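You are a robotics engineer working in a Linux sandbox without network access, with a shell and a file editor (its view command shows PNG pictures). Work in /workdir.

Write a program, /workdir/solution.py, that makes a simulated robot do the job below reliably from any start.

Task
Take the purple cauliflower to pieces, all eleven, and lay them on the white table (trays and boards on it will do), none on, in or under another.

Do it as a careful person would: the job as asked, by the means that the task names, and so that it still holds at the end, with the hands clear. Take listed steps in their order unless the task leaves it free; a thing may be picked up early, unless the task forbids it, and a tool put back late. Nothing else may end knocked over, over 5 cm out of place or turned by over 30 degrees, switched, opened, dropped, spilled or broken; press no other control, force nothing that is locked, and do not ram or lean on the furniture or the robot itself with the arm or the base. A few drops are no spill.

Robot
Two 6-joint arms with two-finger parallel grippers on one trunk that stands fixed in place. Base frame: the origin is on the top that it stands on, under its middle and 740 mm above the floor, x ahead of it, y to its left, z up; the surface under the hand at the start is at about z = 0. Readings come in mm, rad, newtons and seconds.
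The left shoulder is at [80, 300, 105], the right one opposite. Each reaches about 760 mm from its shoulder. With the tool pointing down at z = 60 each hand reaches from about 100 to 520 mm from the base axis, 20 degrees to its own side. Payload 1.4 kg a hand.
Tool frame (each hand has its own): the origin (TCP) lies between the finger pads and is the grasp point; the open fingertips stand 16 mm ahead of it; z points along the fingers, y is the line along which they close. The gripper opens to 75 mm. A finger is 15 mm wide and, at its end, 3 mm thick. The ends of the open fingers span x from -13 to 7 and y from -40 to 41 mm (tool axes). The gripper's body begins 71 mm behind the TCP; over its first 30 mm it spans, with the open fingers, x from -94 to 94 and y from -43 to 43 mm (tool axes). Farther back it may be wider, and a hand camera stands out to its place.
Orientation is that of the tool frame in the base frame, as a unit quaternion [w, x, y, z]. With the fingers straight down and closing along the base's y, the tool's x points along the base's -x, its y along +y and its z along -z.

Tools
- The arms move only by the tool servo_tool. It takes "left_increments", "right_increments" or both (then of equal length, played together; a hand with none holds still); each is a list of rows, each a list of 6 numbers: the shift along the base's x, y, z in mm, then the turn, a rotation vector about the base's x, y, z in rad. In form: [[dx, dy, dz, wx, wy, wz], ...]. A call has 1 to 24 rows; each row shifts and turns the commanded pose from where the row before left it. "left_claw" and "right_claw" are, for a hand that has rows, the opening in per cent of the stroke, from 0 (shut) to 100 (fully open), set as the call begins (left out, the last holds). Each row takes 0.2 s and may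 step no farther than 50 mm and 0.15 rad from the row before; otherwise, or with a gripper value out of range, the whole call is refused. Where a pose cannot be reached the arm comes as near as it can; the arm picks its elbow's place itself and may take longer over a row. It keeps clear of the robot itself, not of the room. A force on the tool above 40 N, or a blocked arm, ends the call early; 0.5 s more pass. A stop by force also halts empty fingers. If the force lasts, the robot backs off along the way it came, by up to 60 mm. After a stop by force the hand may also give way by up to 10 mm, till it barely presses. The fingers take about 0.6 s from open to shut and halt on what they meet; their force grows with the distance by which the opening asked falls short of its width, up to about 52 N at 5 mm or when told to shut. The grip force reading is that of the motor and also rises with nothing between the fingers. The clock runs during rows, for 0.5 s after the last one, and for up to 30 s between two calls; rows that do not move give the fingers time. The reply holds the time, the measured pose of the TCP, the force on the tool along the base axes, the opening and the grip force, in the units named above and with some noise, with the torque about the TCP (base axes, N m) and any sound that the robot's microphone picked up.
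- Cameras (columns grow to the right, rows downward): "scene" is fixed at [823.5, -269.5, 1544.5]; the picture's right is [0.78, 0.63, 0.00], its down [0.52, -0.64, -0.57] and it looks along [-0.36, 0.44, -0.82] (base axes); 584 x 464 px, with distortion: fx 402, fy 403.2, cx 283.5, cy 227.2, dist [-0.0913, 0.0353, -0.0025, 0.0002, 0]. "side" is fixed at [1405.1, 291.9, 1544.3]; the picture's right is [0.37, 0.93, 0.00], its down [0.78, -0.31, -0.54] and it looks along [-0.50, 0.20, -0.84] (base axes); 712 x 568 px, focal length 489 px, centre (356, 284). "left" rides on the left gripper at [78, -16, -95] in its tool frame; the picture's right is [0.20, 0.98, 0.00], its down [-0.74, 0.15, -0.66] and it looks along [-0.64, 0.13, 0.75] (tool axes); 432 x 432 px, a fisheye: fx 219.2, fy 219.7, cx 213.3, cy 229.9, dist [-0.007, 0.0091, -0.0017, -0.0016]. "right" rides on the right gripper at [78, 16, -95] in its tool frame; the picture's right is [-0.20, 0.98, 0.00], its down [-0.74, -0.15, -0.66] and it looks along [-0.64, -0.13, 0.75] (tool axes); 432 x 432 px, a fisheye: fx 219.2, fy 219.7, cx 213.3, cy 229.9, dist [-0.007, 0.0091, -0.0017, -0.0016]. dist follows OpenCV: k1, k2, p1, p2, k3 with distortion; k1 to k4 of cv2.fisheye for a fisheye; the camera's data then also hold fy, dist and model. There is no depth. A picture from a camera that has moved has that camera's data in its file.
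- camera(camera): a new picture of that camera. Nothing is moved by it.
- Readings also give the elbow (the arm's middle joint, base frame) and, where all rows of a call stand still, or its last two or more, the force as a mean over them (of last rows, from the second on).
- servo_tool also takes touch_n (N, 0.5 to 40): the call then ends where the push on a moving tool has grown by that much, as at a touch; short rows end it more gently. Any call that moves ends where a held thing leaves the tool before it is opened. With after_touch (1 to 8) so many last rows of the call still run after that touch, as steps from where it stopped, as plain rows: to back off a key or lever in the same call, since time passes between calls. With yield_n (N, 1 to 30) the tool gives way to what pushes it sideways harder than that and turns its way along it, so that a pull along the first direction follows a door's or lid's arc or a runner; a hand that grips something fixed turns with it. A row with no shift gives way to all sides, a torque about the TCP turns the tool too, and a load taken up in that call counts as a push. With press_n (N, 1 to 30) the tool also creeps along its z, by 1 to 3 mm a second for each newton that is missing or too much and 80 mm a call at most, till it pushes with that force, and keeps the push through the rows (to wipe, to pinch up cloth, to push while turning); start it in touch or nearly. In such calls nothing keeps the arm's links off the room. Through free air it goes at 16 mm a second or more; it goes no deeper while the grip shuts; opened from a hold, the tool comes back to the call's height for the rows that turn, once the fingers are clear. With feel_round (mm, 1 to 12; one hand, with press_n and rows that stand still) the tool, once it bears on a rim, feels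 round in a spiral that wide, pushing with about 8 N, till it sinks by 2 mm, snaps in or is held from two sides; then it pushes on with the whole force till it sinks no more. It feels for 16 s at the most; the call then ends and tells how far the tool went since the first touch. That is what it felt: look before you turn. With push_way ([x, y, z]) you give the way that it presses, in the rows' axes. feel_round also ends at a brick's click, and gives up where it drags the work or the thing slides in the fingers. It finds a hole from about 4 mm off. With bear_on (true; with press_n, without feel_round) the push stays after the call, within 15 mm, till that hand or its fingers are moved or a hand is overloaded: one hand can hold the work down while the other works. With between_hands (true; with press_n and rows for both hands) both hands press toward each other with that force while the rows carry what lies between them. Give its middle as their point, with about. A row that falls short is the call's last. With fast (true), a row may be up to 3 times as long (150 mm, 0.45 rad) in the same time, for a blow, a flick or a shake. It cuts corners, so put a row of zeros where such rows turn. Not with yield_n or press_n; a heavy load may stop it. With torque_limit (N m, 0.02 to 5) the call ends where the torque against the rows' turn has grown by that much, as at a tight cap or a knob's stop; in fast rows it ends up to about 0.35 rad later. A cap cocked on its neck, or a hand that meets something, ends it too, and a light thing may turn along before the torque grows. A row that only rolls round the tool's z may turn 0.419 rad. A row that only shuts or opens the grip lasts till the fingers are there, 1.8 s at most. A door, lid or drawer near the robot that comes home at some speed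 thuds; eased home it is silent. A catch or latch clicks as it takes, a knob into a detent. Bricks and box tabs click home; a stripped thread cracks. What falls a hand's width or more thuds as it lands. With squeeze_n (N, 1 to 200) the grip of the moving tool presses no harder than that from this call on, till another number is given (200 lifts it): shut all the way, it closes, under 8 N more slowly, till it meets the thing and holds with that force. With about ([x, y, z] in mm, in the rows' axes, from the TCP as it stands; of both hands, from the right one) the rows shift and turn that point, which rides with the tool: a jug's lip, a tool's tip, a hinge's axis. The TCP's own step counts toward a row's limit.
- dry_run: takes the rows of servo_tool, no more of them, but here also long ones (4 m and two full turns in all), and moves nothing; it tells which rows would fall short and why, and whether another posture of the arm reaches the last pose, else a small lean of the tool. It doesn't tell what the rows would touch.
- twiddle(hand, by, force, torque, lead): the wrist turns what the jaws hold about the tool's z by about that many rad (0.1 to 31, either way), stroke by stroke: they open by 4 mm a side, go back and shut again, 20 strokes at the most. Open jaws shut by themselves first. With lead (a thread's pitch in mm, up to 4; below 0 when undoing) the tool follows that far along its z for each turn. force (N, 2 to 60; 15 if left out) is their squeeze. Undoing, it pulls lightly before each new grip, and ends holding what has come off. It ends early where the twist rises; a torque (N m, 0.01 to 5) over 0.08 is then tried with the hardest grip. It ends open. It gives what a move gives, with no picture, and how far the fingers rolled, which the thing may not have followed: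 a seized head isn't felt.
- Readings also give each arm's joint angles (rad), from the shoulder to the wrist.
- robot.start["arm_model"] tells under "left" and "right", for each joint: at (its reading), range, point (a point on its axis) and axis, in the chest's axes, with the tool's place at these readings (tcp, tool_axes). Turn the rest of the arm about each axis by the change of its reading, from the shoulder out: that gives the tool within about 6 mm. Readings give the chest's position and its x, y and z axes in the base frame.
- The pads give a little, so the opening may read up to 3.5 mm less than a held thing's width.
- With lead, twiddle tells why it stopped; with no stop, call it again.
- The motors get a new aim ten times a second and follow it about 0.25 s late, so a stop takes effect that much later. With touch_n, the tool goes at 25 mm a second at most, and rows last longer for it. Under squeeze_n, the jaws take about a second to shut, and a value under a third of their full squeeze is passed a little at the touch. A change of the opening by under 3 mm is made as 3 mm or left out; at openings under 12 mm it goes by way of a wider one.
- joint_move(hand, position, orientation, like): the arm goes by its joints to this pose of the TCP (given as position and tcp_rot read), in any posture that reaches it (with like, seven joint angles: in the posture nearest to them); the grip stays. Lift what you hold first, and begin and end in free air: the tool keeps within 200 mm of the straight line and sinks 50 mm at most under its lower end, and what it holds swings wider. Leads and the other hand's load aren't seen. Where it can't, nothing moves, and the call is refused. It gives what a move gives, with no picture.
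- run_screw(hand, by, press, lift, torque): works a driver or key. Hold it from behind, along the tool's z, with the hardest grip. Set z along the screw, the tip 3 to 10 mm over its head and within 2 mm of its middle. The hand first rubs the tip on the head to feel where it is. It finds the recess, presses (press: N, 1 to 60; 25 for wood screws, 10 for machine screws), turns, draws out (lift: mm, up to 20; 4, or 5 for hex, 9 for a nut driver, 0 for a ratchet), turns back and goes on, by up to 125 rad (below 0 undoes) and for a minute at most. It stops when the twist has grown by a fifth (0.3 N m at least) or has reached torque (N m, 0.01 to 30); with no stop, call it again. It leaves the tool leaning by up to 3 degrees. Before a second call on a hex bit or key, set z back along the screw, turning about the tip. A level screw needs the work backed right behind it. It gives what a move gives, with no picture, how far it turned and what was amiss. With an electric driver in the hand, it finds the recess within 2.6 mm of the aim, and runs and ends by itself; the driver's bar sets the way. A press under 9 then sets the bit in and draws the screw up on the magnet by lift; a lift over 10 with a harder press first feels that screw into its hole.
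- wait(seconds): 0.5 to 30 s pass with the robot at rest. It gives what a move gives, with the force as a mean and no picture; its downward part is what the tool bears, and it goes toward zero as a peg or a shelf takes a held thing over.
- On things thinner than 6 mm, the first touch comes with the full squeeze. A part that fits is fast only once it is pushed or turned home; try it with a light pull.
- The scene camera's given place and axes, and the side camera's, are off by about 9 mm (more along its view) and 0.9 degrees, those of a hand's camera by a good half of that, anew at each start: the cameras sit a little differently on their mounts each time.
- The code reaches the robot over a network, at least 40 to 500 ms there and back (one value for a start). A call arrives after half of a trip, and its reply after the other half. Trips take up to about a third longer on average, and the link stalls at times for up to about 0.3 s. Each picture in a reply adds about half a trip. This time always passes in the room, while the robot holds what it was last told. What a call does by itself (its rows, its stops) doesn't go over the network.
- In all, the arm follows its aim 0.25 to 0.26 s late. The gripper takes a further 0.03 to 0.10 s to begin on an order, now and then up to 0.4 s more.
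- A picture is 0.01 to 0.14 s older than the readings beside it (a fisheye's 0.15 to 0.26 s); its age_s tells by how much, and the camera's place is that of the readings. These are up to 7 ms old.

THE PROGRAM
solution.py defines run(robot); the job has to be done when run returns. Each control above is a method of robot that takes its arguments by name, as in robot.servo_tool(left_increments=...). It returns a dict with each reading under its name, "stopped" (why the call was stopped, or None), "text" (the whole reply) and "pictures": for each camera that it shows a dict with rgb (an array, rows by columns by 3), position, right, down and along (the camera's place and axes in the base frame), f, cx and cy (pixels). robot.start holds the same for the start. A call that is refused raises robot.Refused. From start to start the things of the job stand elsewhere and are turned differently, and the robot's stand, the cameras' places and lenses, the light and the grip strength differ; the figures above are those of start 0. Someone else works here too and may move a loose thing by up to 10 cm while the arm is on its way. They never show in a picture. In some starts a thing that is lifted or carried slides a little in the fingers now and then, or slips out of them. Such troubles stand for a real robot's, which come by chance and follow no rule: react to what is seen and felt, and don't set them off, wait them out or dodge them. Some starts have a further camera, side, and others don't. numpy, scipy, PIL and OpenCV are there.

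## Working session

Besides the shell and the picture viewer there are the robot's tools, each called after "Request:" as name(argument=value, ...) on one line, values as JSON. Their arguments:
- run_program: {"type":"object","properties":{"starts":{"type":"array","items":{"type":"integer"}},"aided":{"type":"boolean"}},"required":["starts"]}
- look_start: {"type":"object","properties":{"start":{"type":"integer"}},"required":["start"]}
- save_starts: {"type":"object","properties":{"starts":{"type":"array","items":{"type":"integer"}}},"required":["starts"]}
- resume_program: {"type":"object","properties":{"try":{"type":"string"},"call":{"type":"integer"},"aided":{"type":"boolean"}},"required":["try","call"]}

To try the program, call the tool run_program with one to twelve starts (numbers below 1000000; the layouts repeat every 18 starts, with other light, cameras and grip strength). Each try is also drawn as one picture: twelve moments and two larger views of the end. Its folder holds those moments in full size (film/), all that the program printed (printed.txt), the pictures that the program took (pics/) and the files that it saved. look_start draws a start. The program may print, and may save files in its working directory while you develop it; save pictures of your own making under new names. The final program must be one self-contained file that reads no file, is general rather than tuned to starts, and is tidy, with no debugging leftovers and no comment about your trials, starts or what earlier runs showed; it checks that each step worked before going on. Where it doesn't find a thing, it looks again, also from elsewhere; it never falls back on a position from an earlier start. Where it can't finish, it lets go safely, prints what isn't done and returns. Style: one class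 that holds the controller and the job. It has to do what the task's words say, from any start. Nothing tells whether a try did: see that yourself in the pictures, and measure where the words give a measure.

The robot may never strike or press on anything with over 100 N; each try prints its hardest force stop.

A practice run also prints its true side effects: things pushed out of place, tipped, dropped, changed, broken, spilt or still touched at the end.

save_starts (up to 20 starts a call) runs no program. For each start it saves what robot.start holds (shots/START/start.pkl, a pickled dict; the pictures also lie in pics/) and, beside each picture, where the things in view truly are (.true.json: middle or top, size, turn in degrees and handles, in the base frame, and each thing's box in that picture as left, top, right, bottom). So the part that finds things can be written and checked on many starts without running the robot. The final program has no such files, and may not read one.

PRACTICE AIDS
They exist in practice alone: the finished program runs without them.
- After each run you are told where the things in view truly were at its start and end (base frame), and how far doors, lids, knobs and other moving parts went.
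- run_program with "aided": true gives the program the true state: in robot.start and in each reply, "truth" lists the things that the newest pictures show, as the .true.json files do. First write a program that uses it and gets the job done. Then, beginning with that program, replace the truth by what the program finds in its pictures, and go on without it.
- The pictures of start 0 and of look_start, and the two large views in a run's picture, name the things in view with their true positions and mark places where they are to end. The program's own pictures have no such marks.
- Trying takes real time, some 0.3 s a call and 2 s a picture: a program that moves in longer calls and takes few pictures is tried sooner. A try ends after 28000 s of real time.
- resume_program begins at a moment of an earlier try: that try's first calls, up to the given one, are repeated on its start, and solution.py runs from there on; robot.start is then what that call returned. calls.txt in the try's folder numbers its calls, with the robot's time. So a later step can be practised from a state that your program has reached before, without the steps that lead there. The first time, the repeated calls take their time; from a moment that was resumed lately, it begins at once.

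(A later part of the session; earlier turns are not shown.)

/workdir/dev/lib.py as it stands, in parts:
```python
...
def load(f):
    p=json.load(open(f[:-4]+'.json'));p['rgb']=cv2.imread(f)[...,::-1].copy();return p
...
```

Request:
run_program(starts=[151,152,153,154,155,156,157,158,159,160,161,162])

```text
start 151: the program ran to its end; ended at 830 s after 412 calls; force stops 0; side effects: none; picture: runs/186_start151/film.png
truly, at the start (base frame, mm): white table top [345.0, 19.0, 0.0], turned 90.0 degrees; purple cauliflower middle [177.0, 43.0, 31.0], turned 83.0 degrees; purple floret middle [185.0, 105.0, 30.0], turned 83.0 degrees; purple floret middle [185.0, 94.0, 55.0], turned 83.0 degrees; purple floret middle [208.0, 90.0, 33.0], turned 83.0 degrees; purple floret middle [181.0, 68.0, 71.0], turned 83.0 degrees; purple floret middle [205.0, 69.0, 56.0], turned 83.0 degrees; purple floret middle [220.0, 63.0, 32.0], turned 83.0 degrees; purple floret middle [185.0, 40.0, 67.0], turned 83.0 degrees; purple floret middle [211.0, 38.0, 38.0], turned 83.0 degrees; purple floret middle [178.0, 23.0, 55.0], turned 83.0 degrees; purple floret middle [197.0, 21.0, 35.0], turned 83.0 degrees; yellow parts board middle [198.0, 62.0, 6.0], turned -97.0 degrees
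truly, at the end (base frame, mm): white table top [345.0, 19.0, 0.0], turned 90.0 degrees; purple cauliflower middle [433.0, 230.0, 9.0], turned -18.0 degrees; purple floret middle [264.0, -214.0, 22.0], turned 160.0 degrees; purple floret middle [363.0, -275.0, 15.0], turned -123.0 degrees; purple floret middle [588.0, -186.0, 26.0], turned 179.0 degrees; purple floret middle [313.0, 211.0, 27.0], turned 149.0 degrees; purple floret middle [356.0, -35.0, 16.0], turned -88.0 degrees; purple floret middle [469.0, -3.0, 13.0], turned -146.0 degrees; purple floret middle [501.0, -228.0, 20.0], turned -77.0 degrees; purple floret middle [498.0, -99.0, 13.0], turned -38.0 degrees; purple floret middle [385.0, -134.0, 14.0], turned 174.0 degrees; purple floret middle [215.0, -110.0, 20.0], turned 74.0 degrees; yellow parts board middle [198.0, 62.0, 6.0], turned -97.0 degrees
truly, parts that move: window handle turns from 0 (shut) to 90 (open) degrees: 0 at the start, 0 to 0 on the way, 0 at the end

start 152: the program ran to its end; ended at 1307 s after 606 calls; force stops 0; side effects: none; picture: runs/186_start152/film.png
truly, at the start (base frame, mm): white table top [345.0, -131.0, 0.0], turned 90.0 degrees; purple cauliflower middle [199.0, -155.0, 31.0], turned 91.0 degrees; purple floret middle [198.0, -93.0, 30.0], turned 91.0 degrees; purple floret middle [199.0, -104.0, 55.0], turned 91.0 degrees; purple floret middle [199.0, -130.0, 71.0], turned 91.0 degrees; purple floret middle [223.0, -126.0, 56.0], turned 91.0 degrees; purple floret middle [238.0, -129.0, 32.0], turned 91.0 degrees; purple floret middle [207.0, -157.0, 67.0], turned 91.0 degrees; purple floret middle [233.0, -155.0, 38.0], turned 91.0 degrees; purple floret middle [203.0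, -174.0, 55.0], turned 91.0 degrees; yellow parts board middle [217.0, -134.0, 6.0], turned -89.0 degrees; crank knob middle [305.0, -350.0, -222.0], turned 90.0 degrees; green hopper middle [395.0, -240.0, -220.0], turned -90.0 degrees; blue parts board middle [305.0, -265.0, -244.0], turned -90.0 degrees; hopper lid middle [305.0, -185.0, -229.0], turned -90.0 degrees; crank middle [210.0, -266.0, -228.0], turned -90.0 degrees
truly, at the end (base frame, mm): white table top [345.0, -131.0, 0.0], turned 90.0 degrees; purple cauliflower middle [451.0, -47.0, 9.0], turned -155.0 degrees; purple floret middle [242.0, 209.0, 22.0], turned -67.0 degrees; purple floret middle [527.0, 152.0, 21.0], turned -58.0 degrees; purple floret middle [177.0, 145.0, 16.0], turned 104.0 degrees; purple floret middle [436.0, 257.0, 13.0], turned -88.0 degrees; purple floret middle [380.0, 73.0, 16.0], turned -158.0 degrees; purple floret middle [488.0, 75.0, 13.0], turned 142.0 degrees; purple floret middle [326.0, 267.0, 20.0], turned -91.0 degrees; purple floret middle [535.0, 265.0, 13.0], turned -71.0 degrees; purple floret middle [412.0, 149.0, 21.0], turned -118.0 degrees; purple floret middle [293.0, 134.0, 20.0], turned -19.0 degrees; yellow parts board middle [217.0, -134.0, 6.0], turned -89.0 degrees
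Trouble: the floret does not come off
Trouble: the floret slipped out of the fingers
Trouble: the floret slipped out of the fingers
Trouble: the head swings in the fingers

start 153: the program ran to its end; ended at 838 s after 421 calls; force stops 0; side effects: none; picture: runs/186_start153/film.png
truly, at the start (base frame, mm): white table top [345.0, -31.0, 0.0], turned 90.0 degrees; purple cauliflower middle [183.0, -66.0, 31.0], turned 92.0 degrees; purple floret middle [181.0, -4.0, 30.0], turned 92.0 degrees; purple floret middle [183.0, -15.0, 55.0], turned 92.0 degrees; purple floret middle [206.0, -15.0, 33.0], turned 92.0 degrees; purple floret middle [183.0, -41.0, 71.0], turned 92.0 degrees; purple floret middle [206.0, -37.0, 56.0], turned 92.0 degrees; purple floret middle [222.0, -40.0, 32.0], turned 92.0 degrees; purple floret middle [191.0, -68.0, 67.0], turned 92.0 degrees; purple floret middle [187.0, -86.0, 55.0], turned 92.0 degrees; yellow parts board middle [200.0, -45.0, 6.0], turned -88.0 degrees; crank knob middle [305.0, -250.0, -222.0], turned 90.0 degrees; grinding ring middle [310.0, 195.0, -231.0], turned -90.0 degrees; green hopper middle [395.0, -140.0, -220.0], turned -90.0 degrees; blue parts board middle [305.0, -165.0, -244.0], turned -90.0 degrees; bearing wheel middle [220.0, 195.0, -233.0], turned -90.0 degrees
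truly, at the end (base frame, mm): white table top [345.0, -31.0, 0.0], turned 90.0 degrees; purple cauliflower middle [355.0, 237.0, 9.0], turned -15.0 degrees; purple floret middle [216.0, -9.0, 34.0], turned -158.0 degrees; purple floret middle [426.0, -235.0, 15.0], turned -71.0 degrees; purple floret middle [259.0, -111.0, 38.0], turned -147.0 degrees; purple floret middle [509.0, 265.0, 14.0], turned 164.0 degrees; purple floret middle [337.0, -60.0, 16.0], turned -80.0 degrees; purple floret middle [572.0, -169.0, 13.0], turned -169.0 degrees; purple floret middle [533.0, -294.0, 14.0], turned 117.0 degrees; purple floret middle [530.0, -66.0, 13.0], turned -37.0 degrees; purple floret middle [471.0, -135.0, 14.0], turned 158.0 degrees; purple floret middle [307.0, -220.0, 20.0], turned 29.0 degrees; yellow parts board middle [200.0, -45.0, 6.0], turned -88.0 degrees
truly, parts that move: window handle turns from 0 (shut) to 90 (open) degrees: 0 at the start, 0 to 0 on the way, 0 at the end

start 154: the program ran to its end; ended at 918 s after 418 calls; force stops 0; side effects: none; picture: runs/186_start154/film.png
truly, at the start (base frame, mm): white table top [345.0, -31.0, 0.0], turned 90.0 degrees; purple cauliflower middle [195.0, -7.0, 31.0], turned 92.0 degrees; purple floret middle [193.0, 54.0, 30.0], turned 92.0 degrees; purple floret middle [195.0, 43.0, 55.0], turned 92.0 degrees; purple floret middle [217.0, 43.0, 33.0], turned 92.0 degrees; purple floret middle [195.0, 17.0, 71.0], turned 92.0 degrees; purple floret middle [218.0, 22.0, 56.0], turned 92.0 degrees; purple floret middle [234.0, 18.0, 32.0], turned 92.0 degrees; purple floret middle [202.0, -9.0, 67.0], turned 92.0 degrees; purple floret middle [229.0, -7.0, 38.0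], turned 92.0 degrees; purple floret middle [199.0, -27.0, 55.0], turned 92.0 degrees; purple floret middle [218.0, -26.0, 35.0], turned 92.0 degrees; yellow parts board middle [212.0, 14.0, 6.0], turned -88.0 degrees
truly, at the end (base frame, mm): white table top [345.0, -31.0, 0.0], turned 90.0 degrees; purple cauliflower middle [426.0, 225.0, 9.0], turned -20.0 degrees; purple floret middle [161.0, 16.0, 34.0], turned -154.0 degrees; purple floret middle [387.0, -225.0, 14.0], turned 110.0 degrees; purple floret middle [346.0, -69.0, 26.0], turned -158.0 degrees; purple floret middle [363.0, 154.0, 12.0], turned -165.0 degrees; purple floret middle [432.0, -29.0, 17.0], turned -86.0 degrees; purple floret middle [555.0, -163.0, 13.0], turned -171.0 degrees; purple floret middle [482.0, -239.0, 20.0], turned -75.0 degrees; purple floret middle [412.0, -146.0, 13.0], turned -41.0 degrees; purple floret middle [277.0, -179.0, 14.0], turned 163.0 degrees; purple floret middle [250.0, -70.0, 32.0], turned 65.0 degrees; yellow parts board middle [212.0, 14.0, 6.0], turned -88.0 degrees
truly, parts that move: window handle turns from 0 (shut) to 90 (open) degrees: 0 at the start, 0 to 0 on the way, 0 at the end

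start 155: the program ran to its end; ended at 885 s after 424 calls; force stops 0; side effects: none; picture: runs/186_start155/film.png
truly, at the start (base frame, mm): white table top [345.0, 19.0, 0.0], turned 90.0 degrees; purple cauliflower middle [183.0, 55.0, 31.0], turned 78.0 degrees; purple floret middle [189.0, 79.0, 71.0], turned 78.0 degrees; purple floret middle [213.0, 77.0, 56.0], turned 78.0 degrees; purple floret middle [190.0, 51.0, 67.0], turned 78.0 degrees; purple floret middle [217.0, 46.0, 38.0], turned 78.0 degrees; purple floret middle [182.0, 35.0, 55.0], turned 78.0 degrees; purple floret middle [201.0, 31.0, 35.0], turned 78.0 degrees; yellow parts board middle [206.0, 71.0, 6.0], turned -102.0 degrees
truly, at the end (base frame, mm): white table top [345.0, 19.0, 0.0], turned 90.0 degrees; purple cauliflower middle [465.0, 247.0, 9.0], turned -12.0 degrees; purple floret middle [184.0, 17.0, 34.0], turned -155.0 degrees; purple floret middle [520.0, -244.0, 14.0], turned 167.0 degrees; purple floret middle [171.0, -89.0, 26.0], turned -137.0 degrees; purple floret middle [324.0, 252.0, 12.0], turned -155.0 degrees; purple floret middle [516.0, -118.0, 16.0], turned -106.0 degrees; purple floret middle [465.0, -50.0, 13.0], turned -149.0 degrees; purple floret middle [428.0, -292.0, 14.0], turned 127.0 degrees; purple floret middle [401.0, -154.0, 16.0], turned 162.0 degrees; purple floret middle [307.0, -228.0, 14.0], turned -69.0 degrees; purple floret middle [293.0, -121.0, 20.0], turned 50.0 degrees; yellow parts board middle [205.0, 71.0, 6.0], turned -102.0 degrees
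truly, parts that move: window handle turns from 0 (shut) to 90 (open) degrees: 0 at the start, 0 to 0 on the way, 0 at the end

start 156: the program ran to its end; ended at 1218 s after 526 calls; force stops 0; side effects: none; picture: runs/186_start156/film.png
truly, at the start (base frame, mm): white table top [331.0, 45.0, 0.0], turned -180.0 degrees; purple cauliflower middle [360.0, -97.0, 31.0], turned -171.0 degrees; purple floret middle [299.0, -107.0, 30.0], turned -171.0 degrees; purple floret middle [310.0, -104.0, 55.0], turned -171.0 degrees; purple floret middle [307.0, -81.0, 33.0], turned -171.0 degrees; purple floret middle [335.0, -101.0, 71.0], turned -171.0 degrees; purple floret middle [328.0, -78.0, 56.0], turned -171.0 degrees; purple floret middle [330.0, -62.0, 32.0], turned -171.0 degrees; purple floret middle [361.0, -90.0, 67.0], turned -171.0 degrees; purple floret middle [356.0, -63.0, 38.0], turned -171.0 degrees; purple floret middle [379.0, -91.0, 55.0], turned -171.0 degrees; purple floret middle [376.0, -72.0, 35.0], turned -171.0 degrees; yellow parts board middle [337.0, -83.0, 6.0], turned 9.0 degrees
truly, at the end (base frame, mm): white table top [331.0, 45.0, 0.0], turned -180.0 degrees; purple cauliflower middle [277.0, 182.0, 9.0], turned -36.0 degrees; purple floret middle [241.0, -98.0, 34.0], turned -174.0 degrees; purple floret middle [503.0, -111.0, 15.0], turned -99.0 degrees; purple floret middle [151.0, -72.0, 26.0], turned -127.0 degrees; purple floret middle [515.0, -221.0, 13.0], turned 112.0 degrees; purple floret middle [391.0, -79.0, 28.0], turned -86.0 degrees; purple floret middle [165.0, 101.0, 13.0], turned -106.0 degrees; purple floret middle [354.0, -223.0, 20.0], turned -69.0 degrees; purple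 floret middle [571.0, -129.0, 13.0], turned -44.0 degrees; purple floret middle [318.0, -131.0, 26.0], turned -48.0 degrees; purple floret middle [260.0, -10.0, 20.0], turned -6.0 degrees; yellow parts board middle [337.0, -83.0, 6.0], turned 9.0 degrees
truly, parts that move: window handle turns from 0 (shut) to 90 (open) degrees: 0 at the start, 0 to 0 on the way, 0 at the end
Trouble: the arm was stopped on its way
Trouble: the piece fell out of the fingers
Trouble: the floret does not come off
Trouble: the grip is too shallow
Trouble: the arm did not arrive

start 157: the program ran to its end; ended at 1145 s after 512 calls; force stops 0; side effects: none; picture: runs/186_start157/film.png
truly, at the start (base frame, mm): white table top [345.0, -31.0, 0.0], turned 90.0 degrees; purple cauliflower middle [201.0, 0.0, 31.0], turned 98.0 degrees; purple floret middle [195.0, 51.0, 55.0], turned 98.0 degrees; purple floret middle [198.0, 25.0, 71.0], turned 98.0 degrees; purple floret middle [208.0, -1.0, 67.0], turned 98.0 degrees; purple floret middle [235.0, 4.0, 38.0], turned 98.0 degrees; purple floret middle [207.0, -19.0, 55.0], turned 98.0 degrees; purple floret middle [225.0, -16.0, 35.0], turned 98.0 degrees; yellow parts board middle [216.0, 23.0, 6.0], turned -82.0 degrees; bearing wheel middle [220.0, 195.0, -233.0], turned -90.0 degrees; blue parts board middle [305.0, -165.0, -244.0], turned -90.0 degrees; blue parts board middle [305.0, 115.0, -231.0], turned -90.0 degrees; crank middle [210.0, -166.0, -228.0], turned -90.0 degrees
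truly, at the end (base frame, mm): white table top [345.0, -31.0, 0.0], turned 90.0 degrees; purple cauliflower middle [343.0, 204.0, 9.0], turned -26.0 degrees; purple floret middle [252.0, -34.0, 34.0], turned -170.0 degrees; purple floret middle [453.0, -228.0, 21.0], turned -35.0 degrees; purple floret middle [361.0, -79.0, 26.0], turned -152.0 degrees; purple floret middle [470.0, 272.0, 14.0], turned -173.0 degrees; purple floret middle [445.0, -47.0, 16.0], turned -96.0 degrees; purple floret middle [593.0, -242.0, 13.0], turned -178.0 degrees; purple floret middle [500.0, -235.0, 20.0], turned -73.0 degrees; purple floret middle [532.0, -95.0, 13.0], turned -40.0 degrees; purple floret middle [445.0, -150.0, 14.0], turned -62.0 degrees; purple floret middle [314.0, -182.0, 20.0], turned 33.0 degrees; yellow parts board middle [216.0, 23.0, 6.0], turned -82.0 degrees
truly, parts that move: window handle turns from 0 (shut) to 90 (open) degrees: 0 at the start, 0 to 0 on the way, 0 at the end
Trouble: the floret slipped out of the fingers
Trouble: no free way
Trouble: a pose is out of reach

start 158: the program ran to its end; ended at 870 s after 444 calls; force stops 0; side effects: none; picture: runs/186_start158/film.png
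truly, at the start (base frame, mm): white table top [345.0, -31.0, 0.0], turned 90.0 degrees; purple cauliflower middle [201.0, -46.0, 31.0], turned 95.0 degrees; purple floret middle [196.0, 16.0, 30.0], turned 95.0 degrees; purple floret middle [198.0, 5.0, 55.0], turned 95.0 degrees; purple floret middle [221.0, 6.0, 33.0], turned 95.0 degrees; purple floret middle [199.0, -21.0, 71.0], turned 95.0 degrees; purple floret middle [223.0, -15.0, 56.0], turned 95.0 degrees; purple floret middle [238.0, -18.0, 32.0], turned 95.0 degrees; purple floret middle [209.0, -47.0, 67.0], turned 95.0 degrees; purple floret middle [235.0, -44.0, 38.0], turned 95.0 degrees; purple floret middle [206.0, -65.0, 55.0], turned 95.0 degrees; yellow parts board middle [217.0, -23.0, 6.0], turned -85.0 degrees
truly, at the end (base frame, mm): white table top [345.0, -31.0, 0.0], turned 90.0 degrees; purple cauliflower middle [337.0, 220.0, 9.0], turned -22.0 degrees; purple floret middle [189.0, 7.0, 34.0], turned -166.0 degrees; purple floret middle [396.0, -216.0, 21.0], turned -62.0 degrees; purple floret middle [361.0, -43.0, 15.0], turned 53.0 degrees; purple floret middle [456.0, 259.0, 14.0], turned 173.0 degrees; purple floret middle [500.0, -77.0, 17.0], turned -92.0 degrees; purple floret middle [299.0, -175.0, 27.0], turned 19.0 degrees; purple floret middle [454.0, -247.0, 20.0], turned -74.0 degrees; purple floret middle [409.0, -140.0, 13.0], turned -46.0 degrees; purple floret middle [546.0, -187.0, 14.0], turned -64.0 degrees; purple floret middle [221.0, -96.0, 32.0], turned 61.0 degrees; yellow parts board middle [217.0, -23.0, 6.0], turned -85.0 degrees
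truly, parts that move: window handle turns from 0 (shut) to 90 (open) degrees: 0 at the start, 0 to 0 on the way, 0 at the end

start 159: the program ran to its end; ended at 889 s after 434 calls; force stops 0; side effects: none; picture: runs/186_start159/film.png
truly, at the start (base frame, mm): white table top [345.0, -81.0, 0.0], turned 90.0 degrees; purple floret middle [190.0, 21.0, 30.0], turned 95.0 degrees; purple floret middle [192.0, 10.0, 55.0], turned 95.0 degrees; purple floret middle [215.0, 11.0, 33.0], turned 95.0 degrees; purple floret middle [193.0, -16.0, 71.0], turned 95.0 degrees; purple floret middle [217.0, -10.0, 56.0], turned 95.0 degrees; purple floret middle [232.0, -13.0, 32.0], turned 95.0 degrees; purple floret middle [202.0, -42.0, 67.0], turned 95.0 degrees; purple floret middle [229.0, -39.0, 38.0], turned 95.0 degrees; purple floret middle [199.0, -60.0, 55.0], turned 95.0 degrees; purple floret middle [218.0, -58.0, 35.0], turned 95.0 degrees; yellow parts board middle [211.0, -19.0, 6.0], turned -85.0 degrees
truly, at the end (base frame, mm): white table top [345.0, -81.0, 0.0], turned 90.0 degrees; purple cauliflower middle [325.0, 201.0, 9.0], turned -27.0 degrees; purple floret middle [153.0, 3.0, 34.0], turned -155.0 degrees; purple floret middle [392.0, -153.0, 14.0], turned 122.0 degrees; purple floret middle [397.0, -46.0, 26.0], turned -153.0 degrees; purple floret middle [447.0, 257.0, 14.0], turned 169.0 degrees; purple floret middle [503.0, -106.0, 16.0], turned -104.0 degrees; purple floret middle [503.0, -9.0, 13.0], turned 92.0 degrees; purple floret middle [459.0, -285.0, 14.0], turned 124.0 degrees; purple floret middle [289.0, -244.0, 13.0], turned -44.0 degrees; purple floret middle [553.0, -231.0, 14.0],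 turned 141.0 degrees; purple floret middle [221.0, -97.0, 32.0], turned 59.0 degrees; yellow parts board middle [211.0, -19.0, 6.0], turned -85.0 degrees
truly, parts that move: window handle turns from 0 (shut) to 90 (open) degrees: 0 at the start, 0 to 0 on the way, 0 at the end

start 160: the program ran to its end; ended at 922 s after 431 calls; force stops 0; side effects: none; picture: runs/186_start160/film.png
truly, at the start (base frame, mm): white table top [345.0, -31.0, 0.0], turned 90.0 degrees; purple cauliflower middle [199.0, 7.0, 31.0], turned 107.0 degrees; purple floret middle [185.0, 56.0, 55.0], turned 107.0 degrees; purple floret middle [207.0, 62.0, 33.0], turned 107.0 degrees; purple floret middle [192.0, 31.0, 71.0], turned 107.0 degrees; purple floret middle [214.0, 42.0, 56.0], turned 107.0 degrees; purple floret middle [229.0, 42.0, 32.0], turned 107.0 degrees; purple floret middle [206.0, 7.0, 67.0], turned 107.0 degrees; purple floret middle [232.0, 16.0, 38.0], turned 107.0 degrees; purple floret middle [207.0, -11.0, 55.0], turned 107.0 degrees; purple floret middle [225.0, -5.0, 35.0], turned 107.0 degrees; yellow parts board middle [210.0, 32.0, 6.0], turned -73.0 degrees
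truly, at the end (base frame, mm): white table top [345.0, -31.0, 0.0], turned 90.0 degrees; purple cauliflower middle [425.0, 227.0, 9.0], turned -22.0 degrees; purple floret middle [147.0, -2.0, 34.0], turned -153.0 degrees; purple floret middle [337.0, -234.0, 14.0], turned 90.0 degrees; purple floret middle [244.0, -27.0, 38.0], turned -143.0 degrees; purple floret middle [337.0, 149.0, 14.0], turned 173.0 degrees; purple floret middle [323.0, -100.0, 16.0], turned -91.0 degrees; purple floret middle [566.0, -237.0, 13.0], turned -178.0 degrees; purple floret middle [436.0, -273.0, 20.0], turned -84.0 degrees; purple floret middle [471.0, -57.0, 16.0], turned 163.0 degrees; purple floret middle [457.0, -169.0, 14.0], turned 150.0 degrees; purple floret middle [269.0, -172.0, 20.0], turned 40.0 degrees; yellow parts board middle [210.0, 32.0, 6.0], turned -73.0 degrees
truly, parts that move: window handle turns from 0 (shut) to 90 (open) degrees: 0 at the start, 0 to 0 on the way, 0 at the end

start 161: the program ran to its end; ended at 1006 s after 456 calls; force stops 0; side effects: none; picture: runs/186_start161/film.png
truly, at the start (base frame, mm): white table top [345.0, 69.0, 0.0], turned 90.0 degrees; purple cauliflower middle [187.0, -8.0, 31.0], turned 104.0 degrees; purple floret middle [171.0, 52.0, 30.0], turned 104.0 degrees; purple floret middle [176.0, 42.0, 55.0], turned 104.0 degrees; purple floret middle [198.0, 46.0, 33.0], turned 104.0 degrees; purple floret middle [181.0, 16.0, 71.0], turned 104.0 degrees; purple floret middle [203.0, 26.0, 56.0], turned 104.0 degrees; purple floret middle [219.0, 26.0, 32.0], turned 104.0 degrees; purple floret middle [195.0, -8.0, 67.0], turned 104.0 degrees; purple floret middle [220.0, -1.0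, 38.0], turned 104.0 degrees; purple floret middle [195.0, -26.0, 55.0], turned 104.0 degrees; purple floret middle [213.0, -21.0, 35.0], turned 104.0 degrees; yellow parts board middle [199.0, 17.0, 6.0], turned -76.0 degrees; vinegar cruet middle [275.0, -690.0, 46.0], turned 90.0 degrees
truly, at the end (base frame, mm): white table top [345.0, 69.0, 0.0], turned 90.0 degrees; purple cauliflower middle [537.0, 217.0, 9.0], turned -20.0 degrees; purple floret middle [209.0, -44.0, 34.0], turned -165.0 degrees; purple floret middle [336.0, -192.0, 14.0], turned 111.0 degrees; purple floret middle [339.0, -2.0, 26.0], turned -145.0 degrees; purple floret middle [420.0, 249.0, 27.0], turned 167.0 degrees; purple floret middle [328.0, -124.0, 16.0], turned -106.0 degrees; purple floret middle [270.0, -190.0, 12.0], turned 163.0 degrees; purple floret middle [444.0, -286.0, 14.0], turned 113.0 degrees; purple floret middle [542.0, -131.0, 16.0], turned 149.0 degrees; purple floret middle [537.0, -219.0, 14.0], turned 148.0 degrees; purple floret middle [467.0, -111.0, 20.0], turned 33.0 degrees; yellow parts board middle [199.0, 17.0, 6.0], turned -76.0 degrees; vinegar cruet middle [275.0, -690.0, 46.0], turned 90.0 degrees
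truly, parts that move: window handle turns from 0 (shut) to 90 (open) degrees: 0 at the start, 0 to 0 on the way, 0 at the end
Trouble: the head is not where it was

start 162: the program ran to its end; ended at 1021 s after 474 calls; force stops 0; side effects: none; picture: runs/186_start162/film.png
truly, at the start (base frame, mm): white table top [468.0, -45.0, 0.0], turned 0.0 degrees; purple cauliflower middle [436.0, 103.0, 31.0], turned 4.0 degrees; purple floret middle [498.0, 108.0, 30.0], turned 4.0 degrees; purple floret middle [487.0, 105.0, 55.0], turned 4.0 degrees; purple floret middle [488.0, 82.0, 33.0], turned 4.0 degrees; purple floret middle [461.0, 104.0, 71.0], turned 4.0 degrees; purple floret middle [467.0, 81.0, 56.0], turned 4.0 degrees; purple floret middle [464.0, 65.0, 32.0], turned 4.0 degrees; purple floret middle [435.0, 95.0, 67.0], turned 4.0 degrees; purple floret middle [438.0, 69.0, 38.0], turned 4.0 degrees; purple floret middle [417.0, 98.0, 55.0], turned 4.0 degrees; purple floret middle [419.0, 80.0, 35.0], turned 4.0 degrees; yellow parts board middle [458.0, 87.0, 6.0], turned -176.0 degrees
truly, at the end (base frame, mm): white table top [468.0, -45.0, 0.0], turned 0.0 degrees; purple cauliflower middle [539.0, -219.0, 9.0], turned 157.0 degrees; purple floret middle [164.0, -53.0, 22.0], turned -120.0 degrees; purple floret middle [262.0, 247.0, 14.0], turned 107.0 degrees; purple floret middle [148.0, 69.0, 15.0], turned 93.0 degrees; purple floret middle [463.0, 229.0, 13.0], turned -105.0 degrees; purple floret middle [396.0, 62.0, 28.0], turned -171.0 degrees; purple floret middle [350.0, 161.0, 25.0], turned 149.0 degrees; purple floret middle [361.0, 272.0, 20.0], turned -88.0 degrees; purple floret middle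 [452.0, 139.0, 25.0], turned -88.0 degrees; purple floret middle [585.0, 254.0, 21.0], turned 84.0 degrees; purple floret middle [251.0, 111.0, 20.0], turned -28.0 degrees; yellow parts board middle [459.0, 87.0, 6.0], turned -176.0 degrees
Trouble: no free way
Trouble: no free way
```

```bash
cd /workdir; for s in $(seq 151 162); do echo "== $s: $(grep -v '^$' runs/186_start$s/printed.txt | tr '\n' '|' | cut -c1-600)"; done
```

```text
== 151: 
== 152: Trouble: the floret does not come off|Trouble: the floret slipped out of the fingers|Trouble: the floret slipped out of the fingers|Trouble: the head swings in the fingers|
== 153: 
== 154: 
== 155: 
== 156: Trouble: the arm was stopped on its way|Trouble: the piece fell out of the fingers|Trouble: the floret does not come off|Trouble: the grip is too shallow|Trouble: the arm did not arrive|
== 157: Trouble: the floret slipped out of the fingers|Trouble: no free way|Trouble: a pose is out of reach|
== 158: 
== 159: 
== 160: 
== 161: Trouble: the head is not where it was|
== 162: Trouble: no free way|Trouble: no free way|
```

```bash
cd /workdir && python3 - <<'E'
import glob,cv2,numpy as np
rows=[]
for s in (157,156,152):
    fs=sorted(glob.glob(f'runs/186_start{s}/pics/*.png'))[-3:]
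    print(s,[f.split('/')[-1] for f in fs])
    ims=[cv2.resize(cv2.imread(f),(480,480),interpolation=cv2.INTER_CUBIC) for f in fs]
    for im in ims: cv2.putText(im,str(s),(5,22),0,0.8,(0,0,255),2)
    rows.append(np.hstack(ims))
cv2.imwrite('tmp/end186.png',np.vstack(rows))
E
```

```text
157 ['562_right.png', '564_right.png', '567_left.png']
156 ['577_right.png', '580_left.png', '582_left.png']
152 ['659_right.png', '661_right.png', '664_left.png']
```

View /workdir/tmp/end186.png

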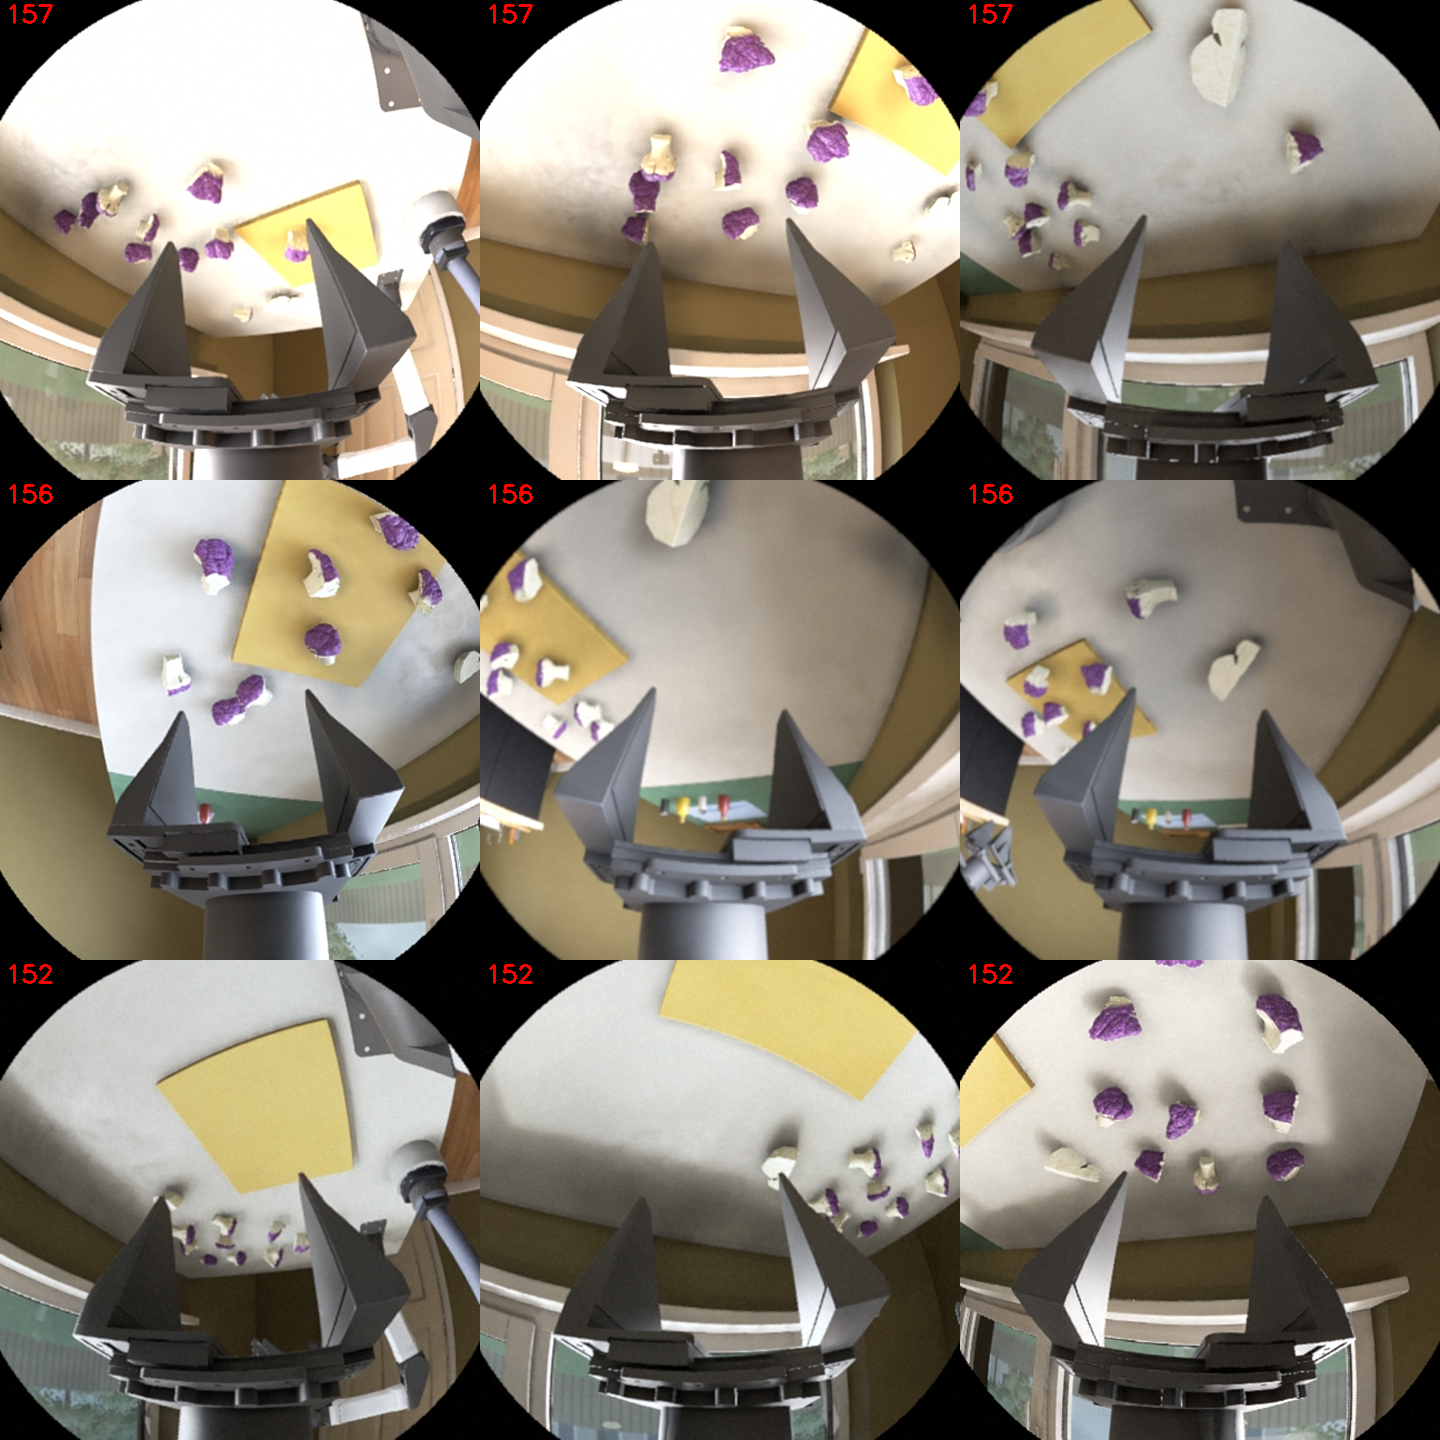

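```bash
cd /workdir && python3 - <<'E'
import glob,cv2,numpy as np,json
fs=sorted(f for f in glob.glob('runs/186_start157/pics/*_right.png'))
sel=[f for f in fs if 110<int(f.split('/')[-1][:3])<300]
print(len(sel))
ims=[]
for f in sel[:30]:
    im=cv2.resize(cv2.imread(f),(250,250),interpolation=cv2.INTER_AREA);j=json.load(open(f[:-4]+'.json'))
    cv2.putText(im,f.split('/')[-1][:3]+' '+','.join('%d'%x for x in j['position']),(3,245),0,0.5,(0,255,255),1);ims.append(im)
while len(ims)%6: ims.append(0*ims[0])
cv2.imwrite('tmp/o.png',np.vstack([np.hstack(ims[i:i+6]) for i in range(0,len(ims),6)]))
E
```

```text
20
```

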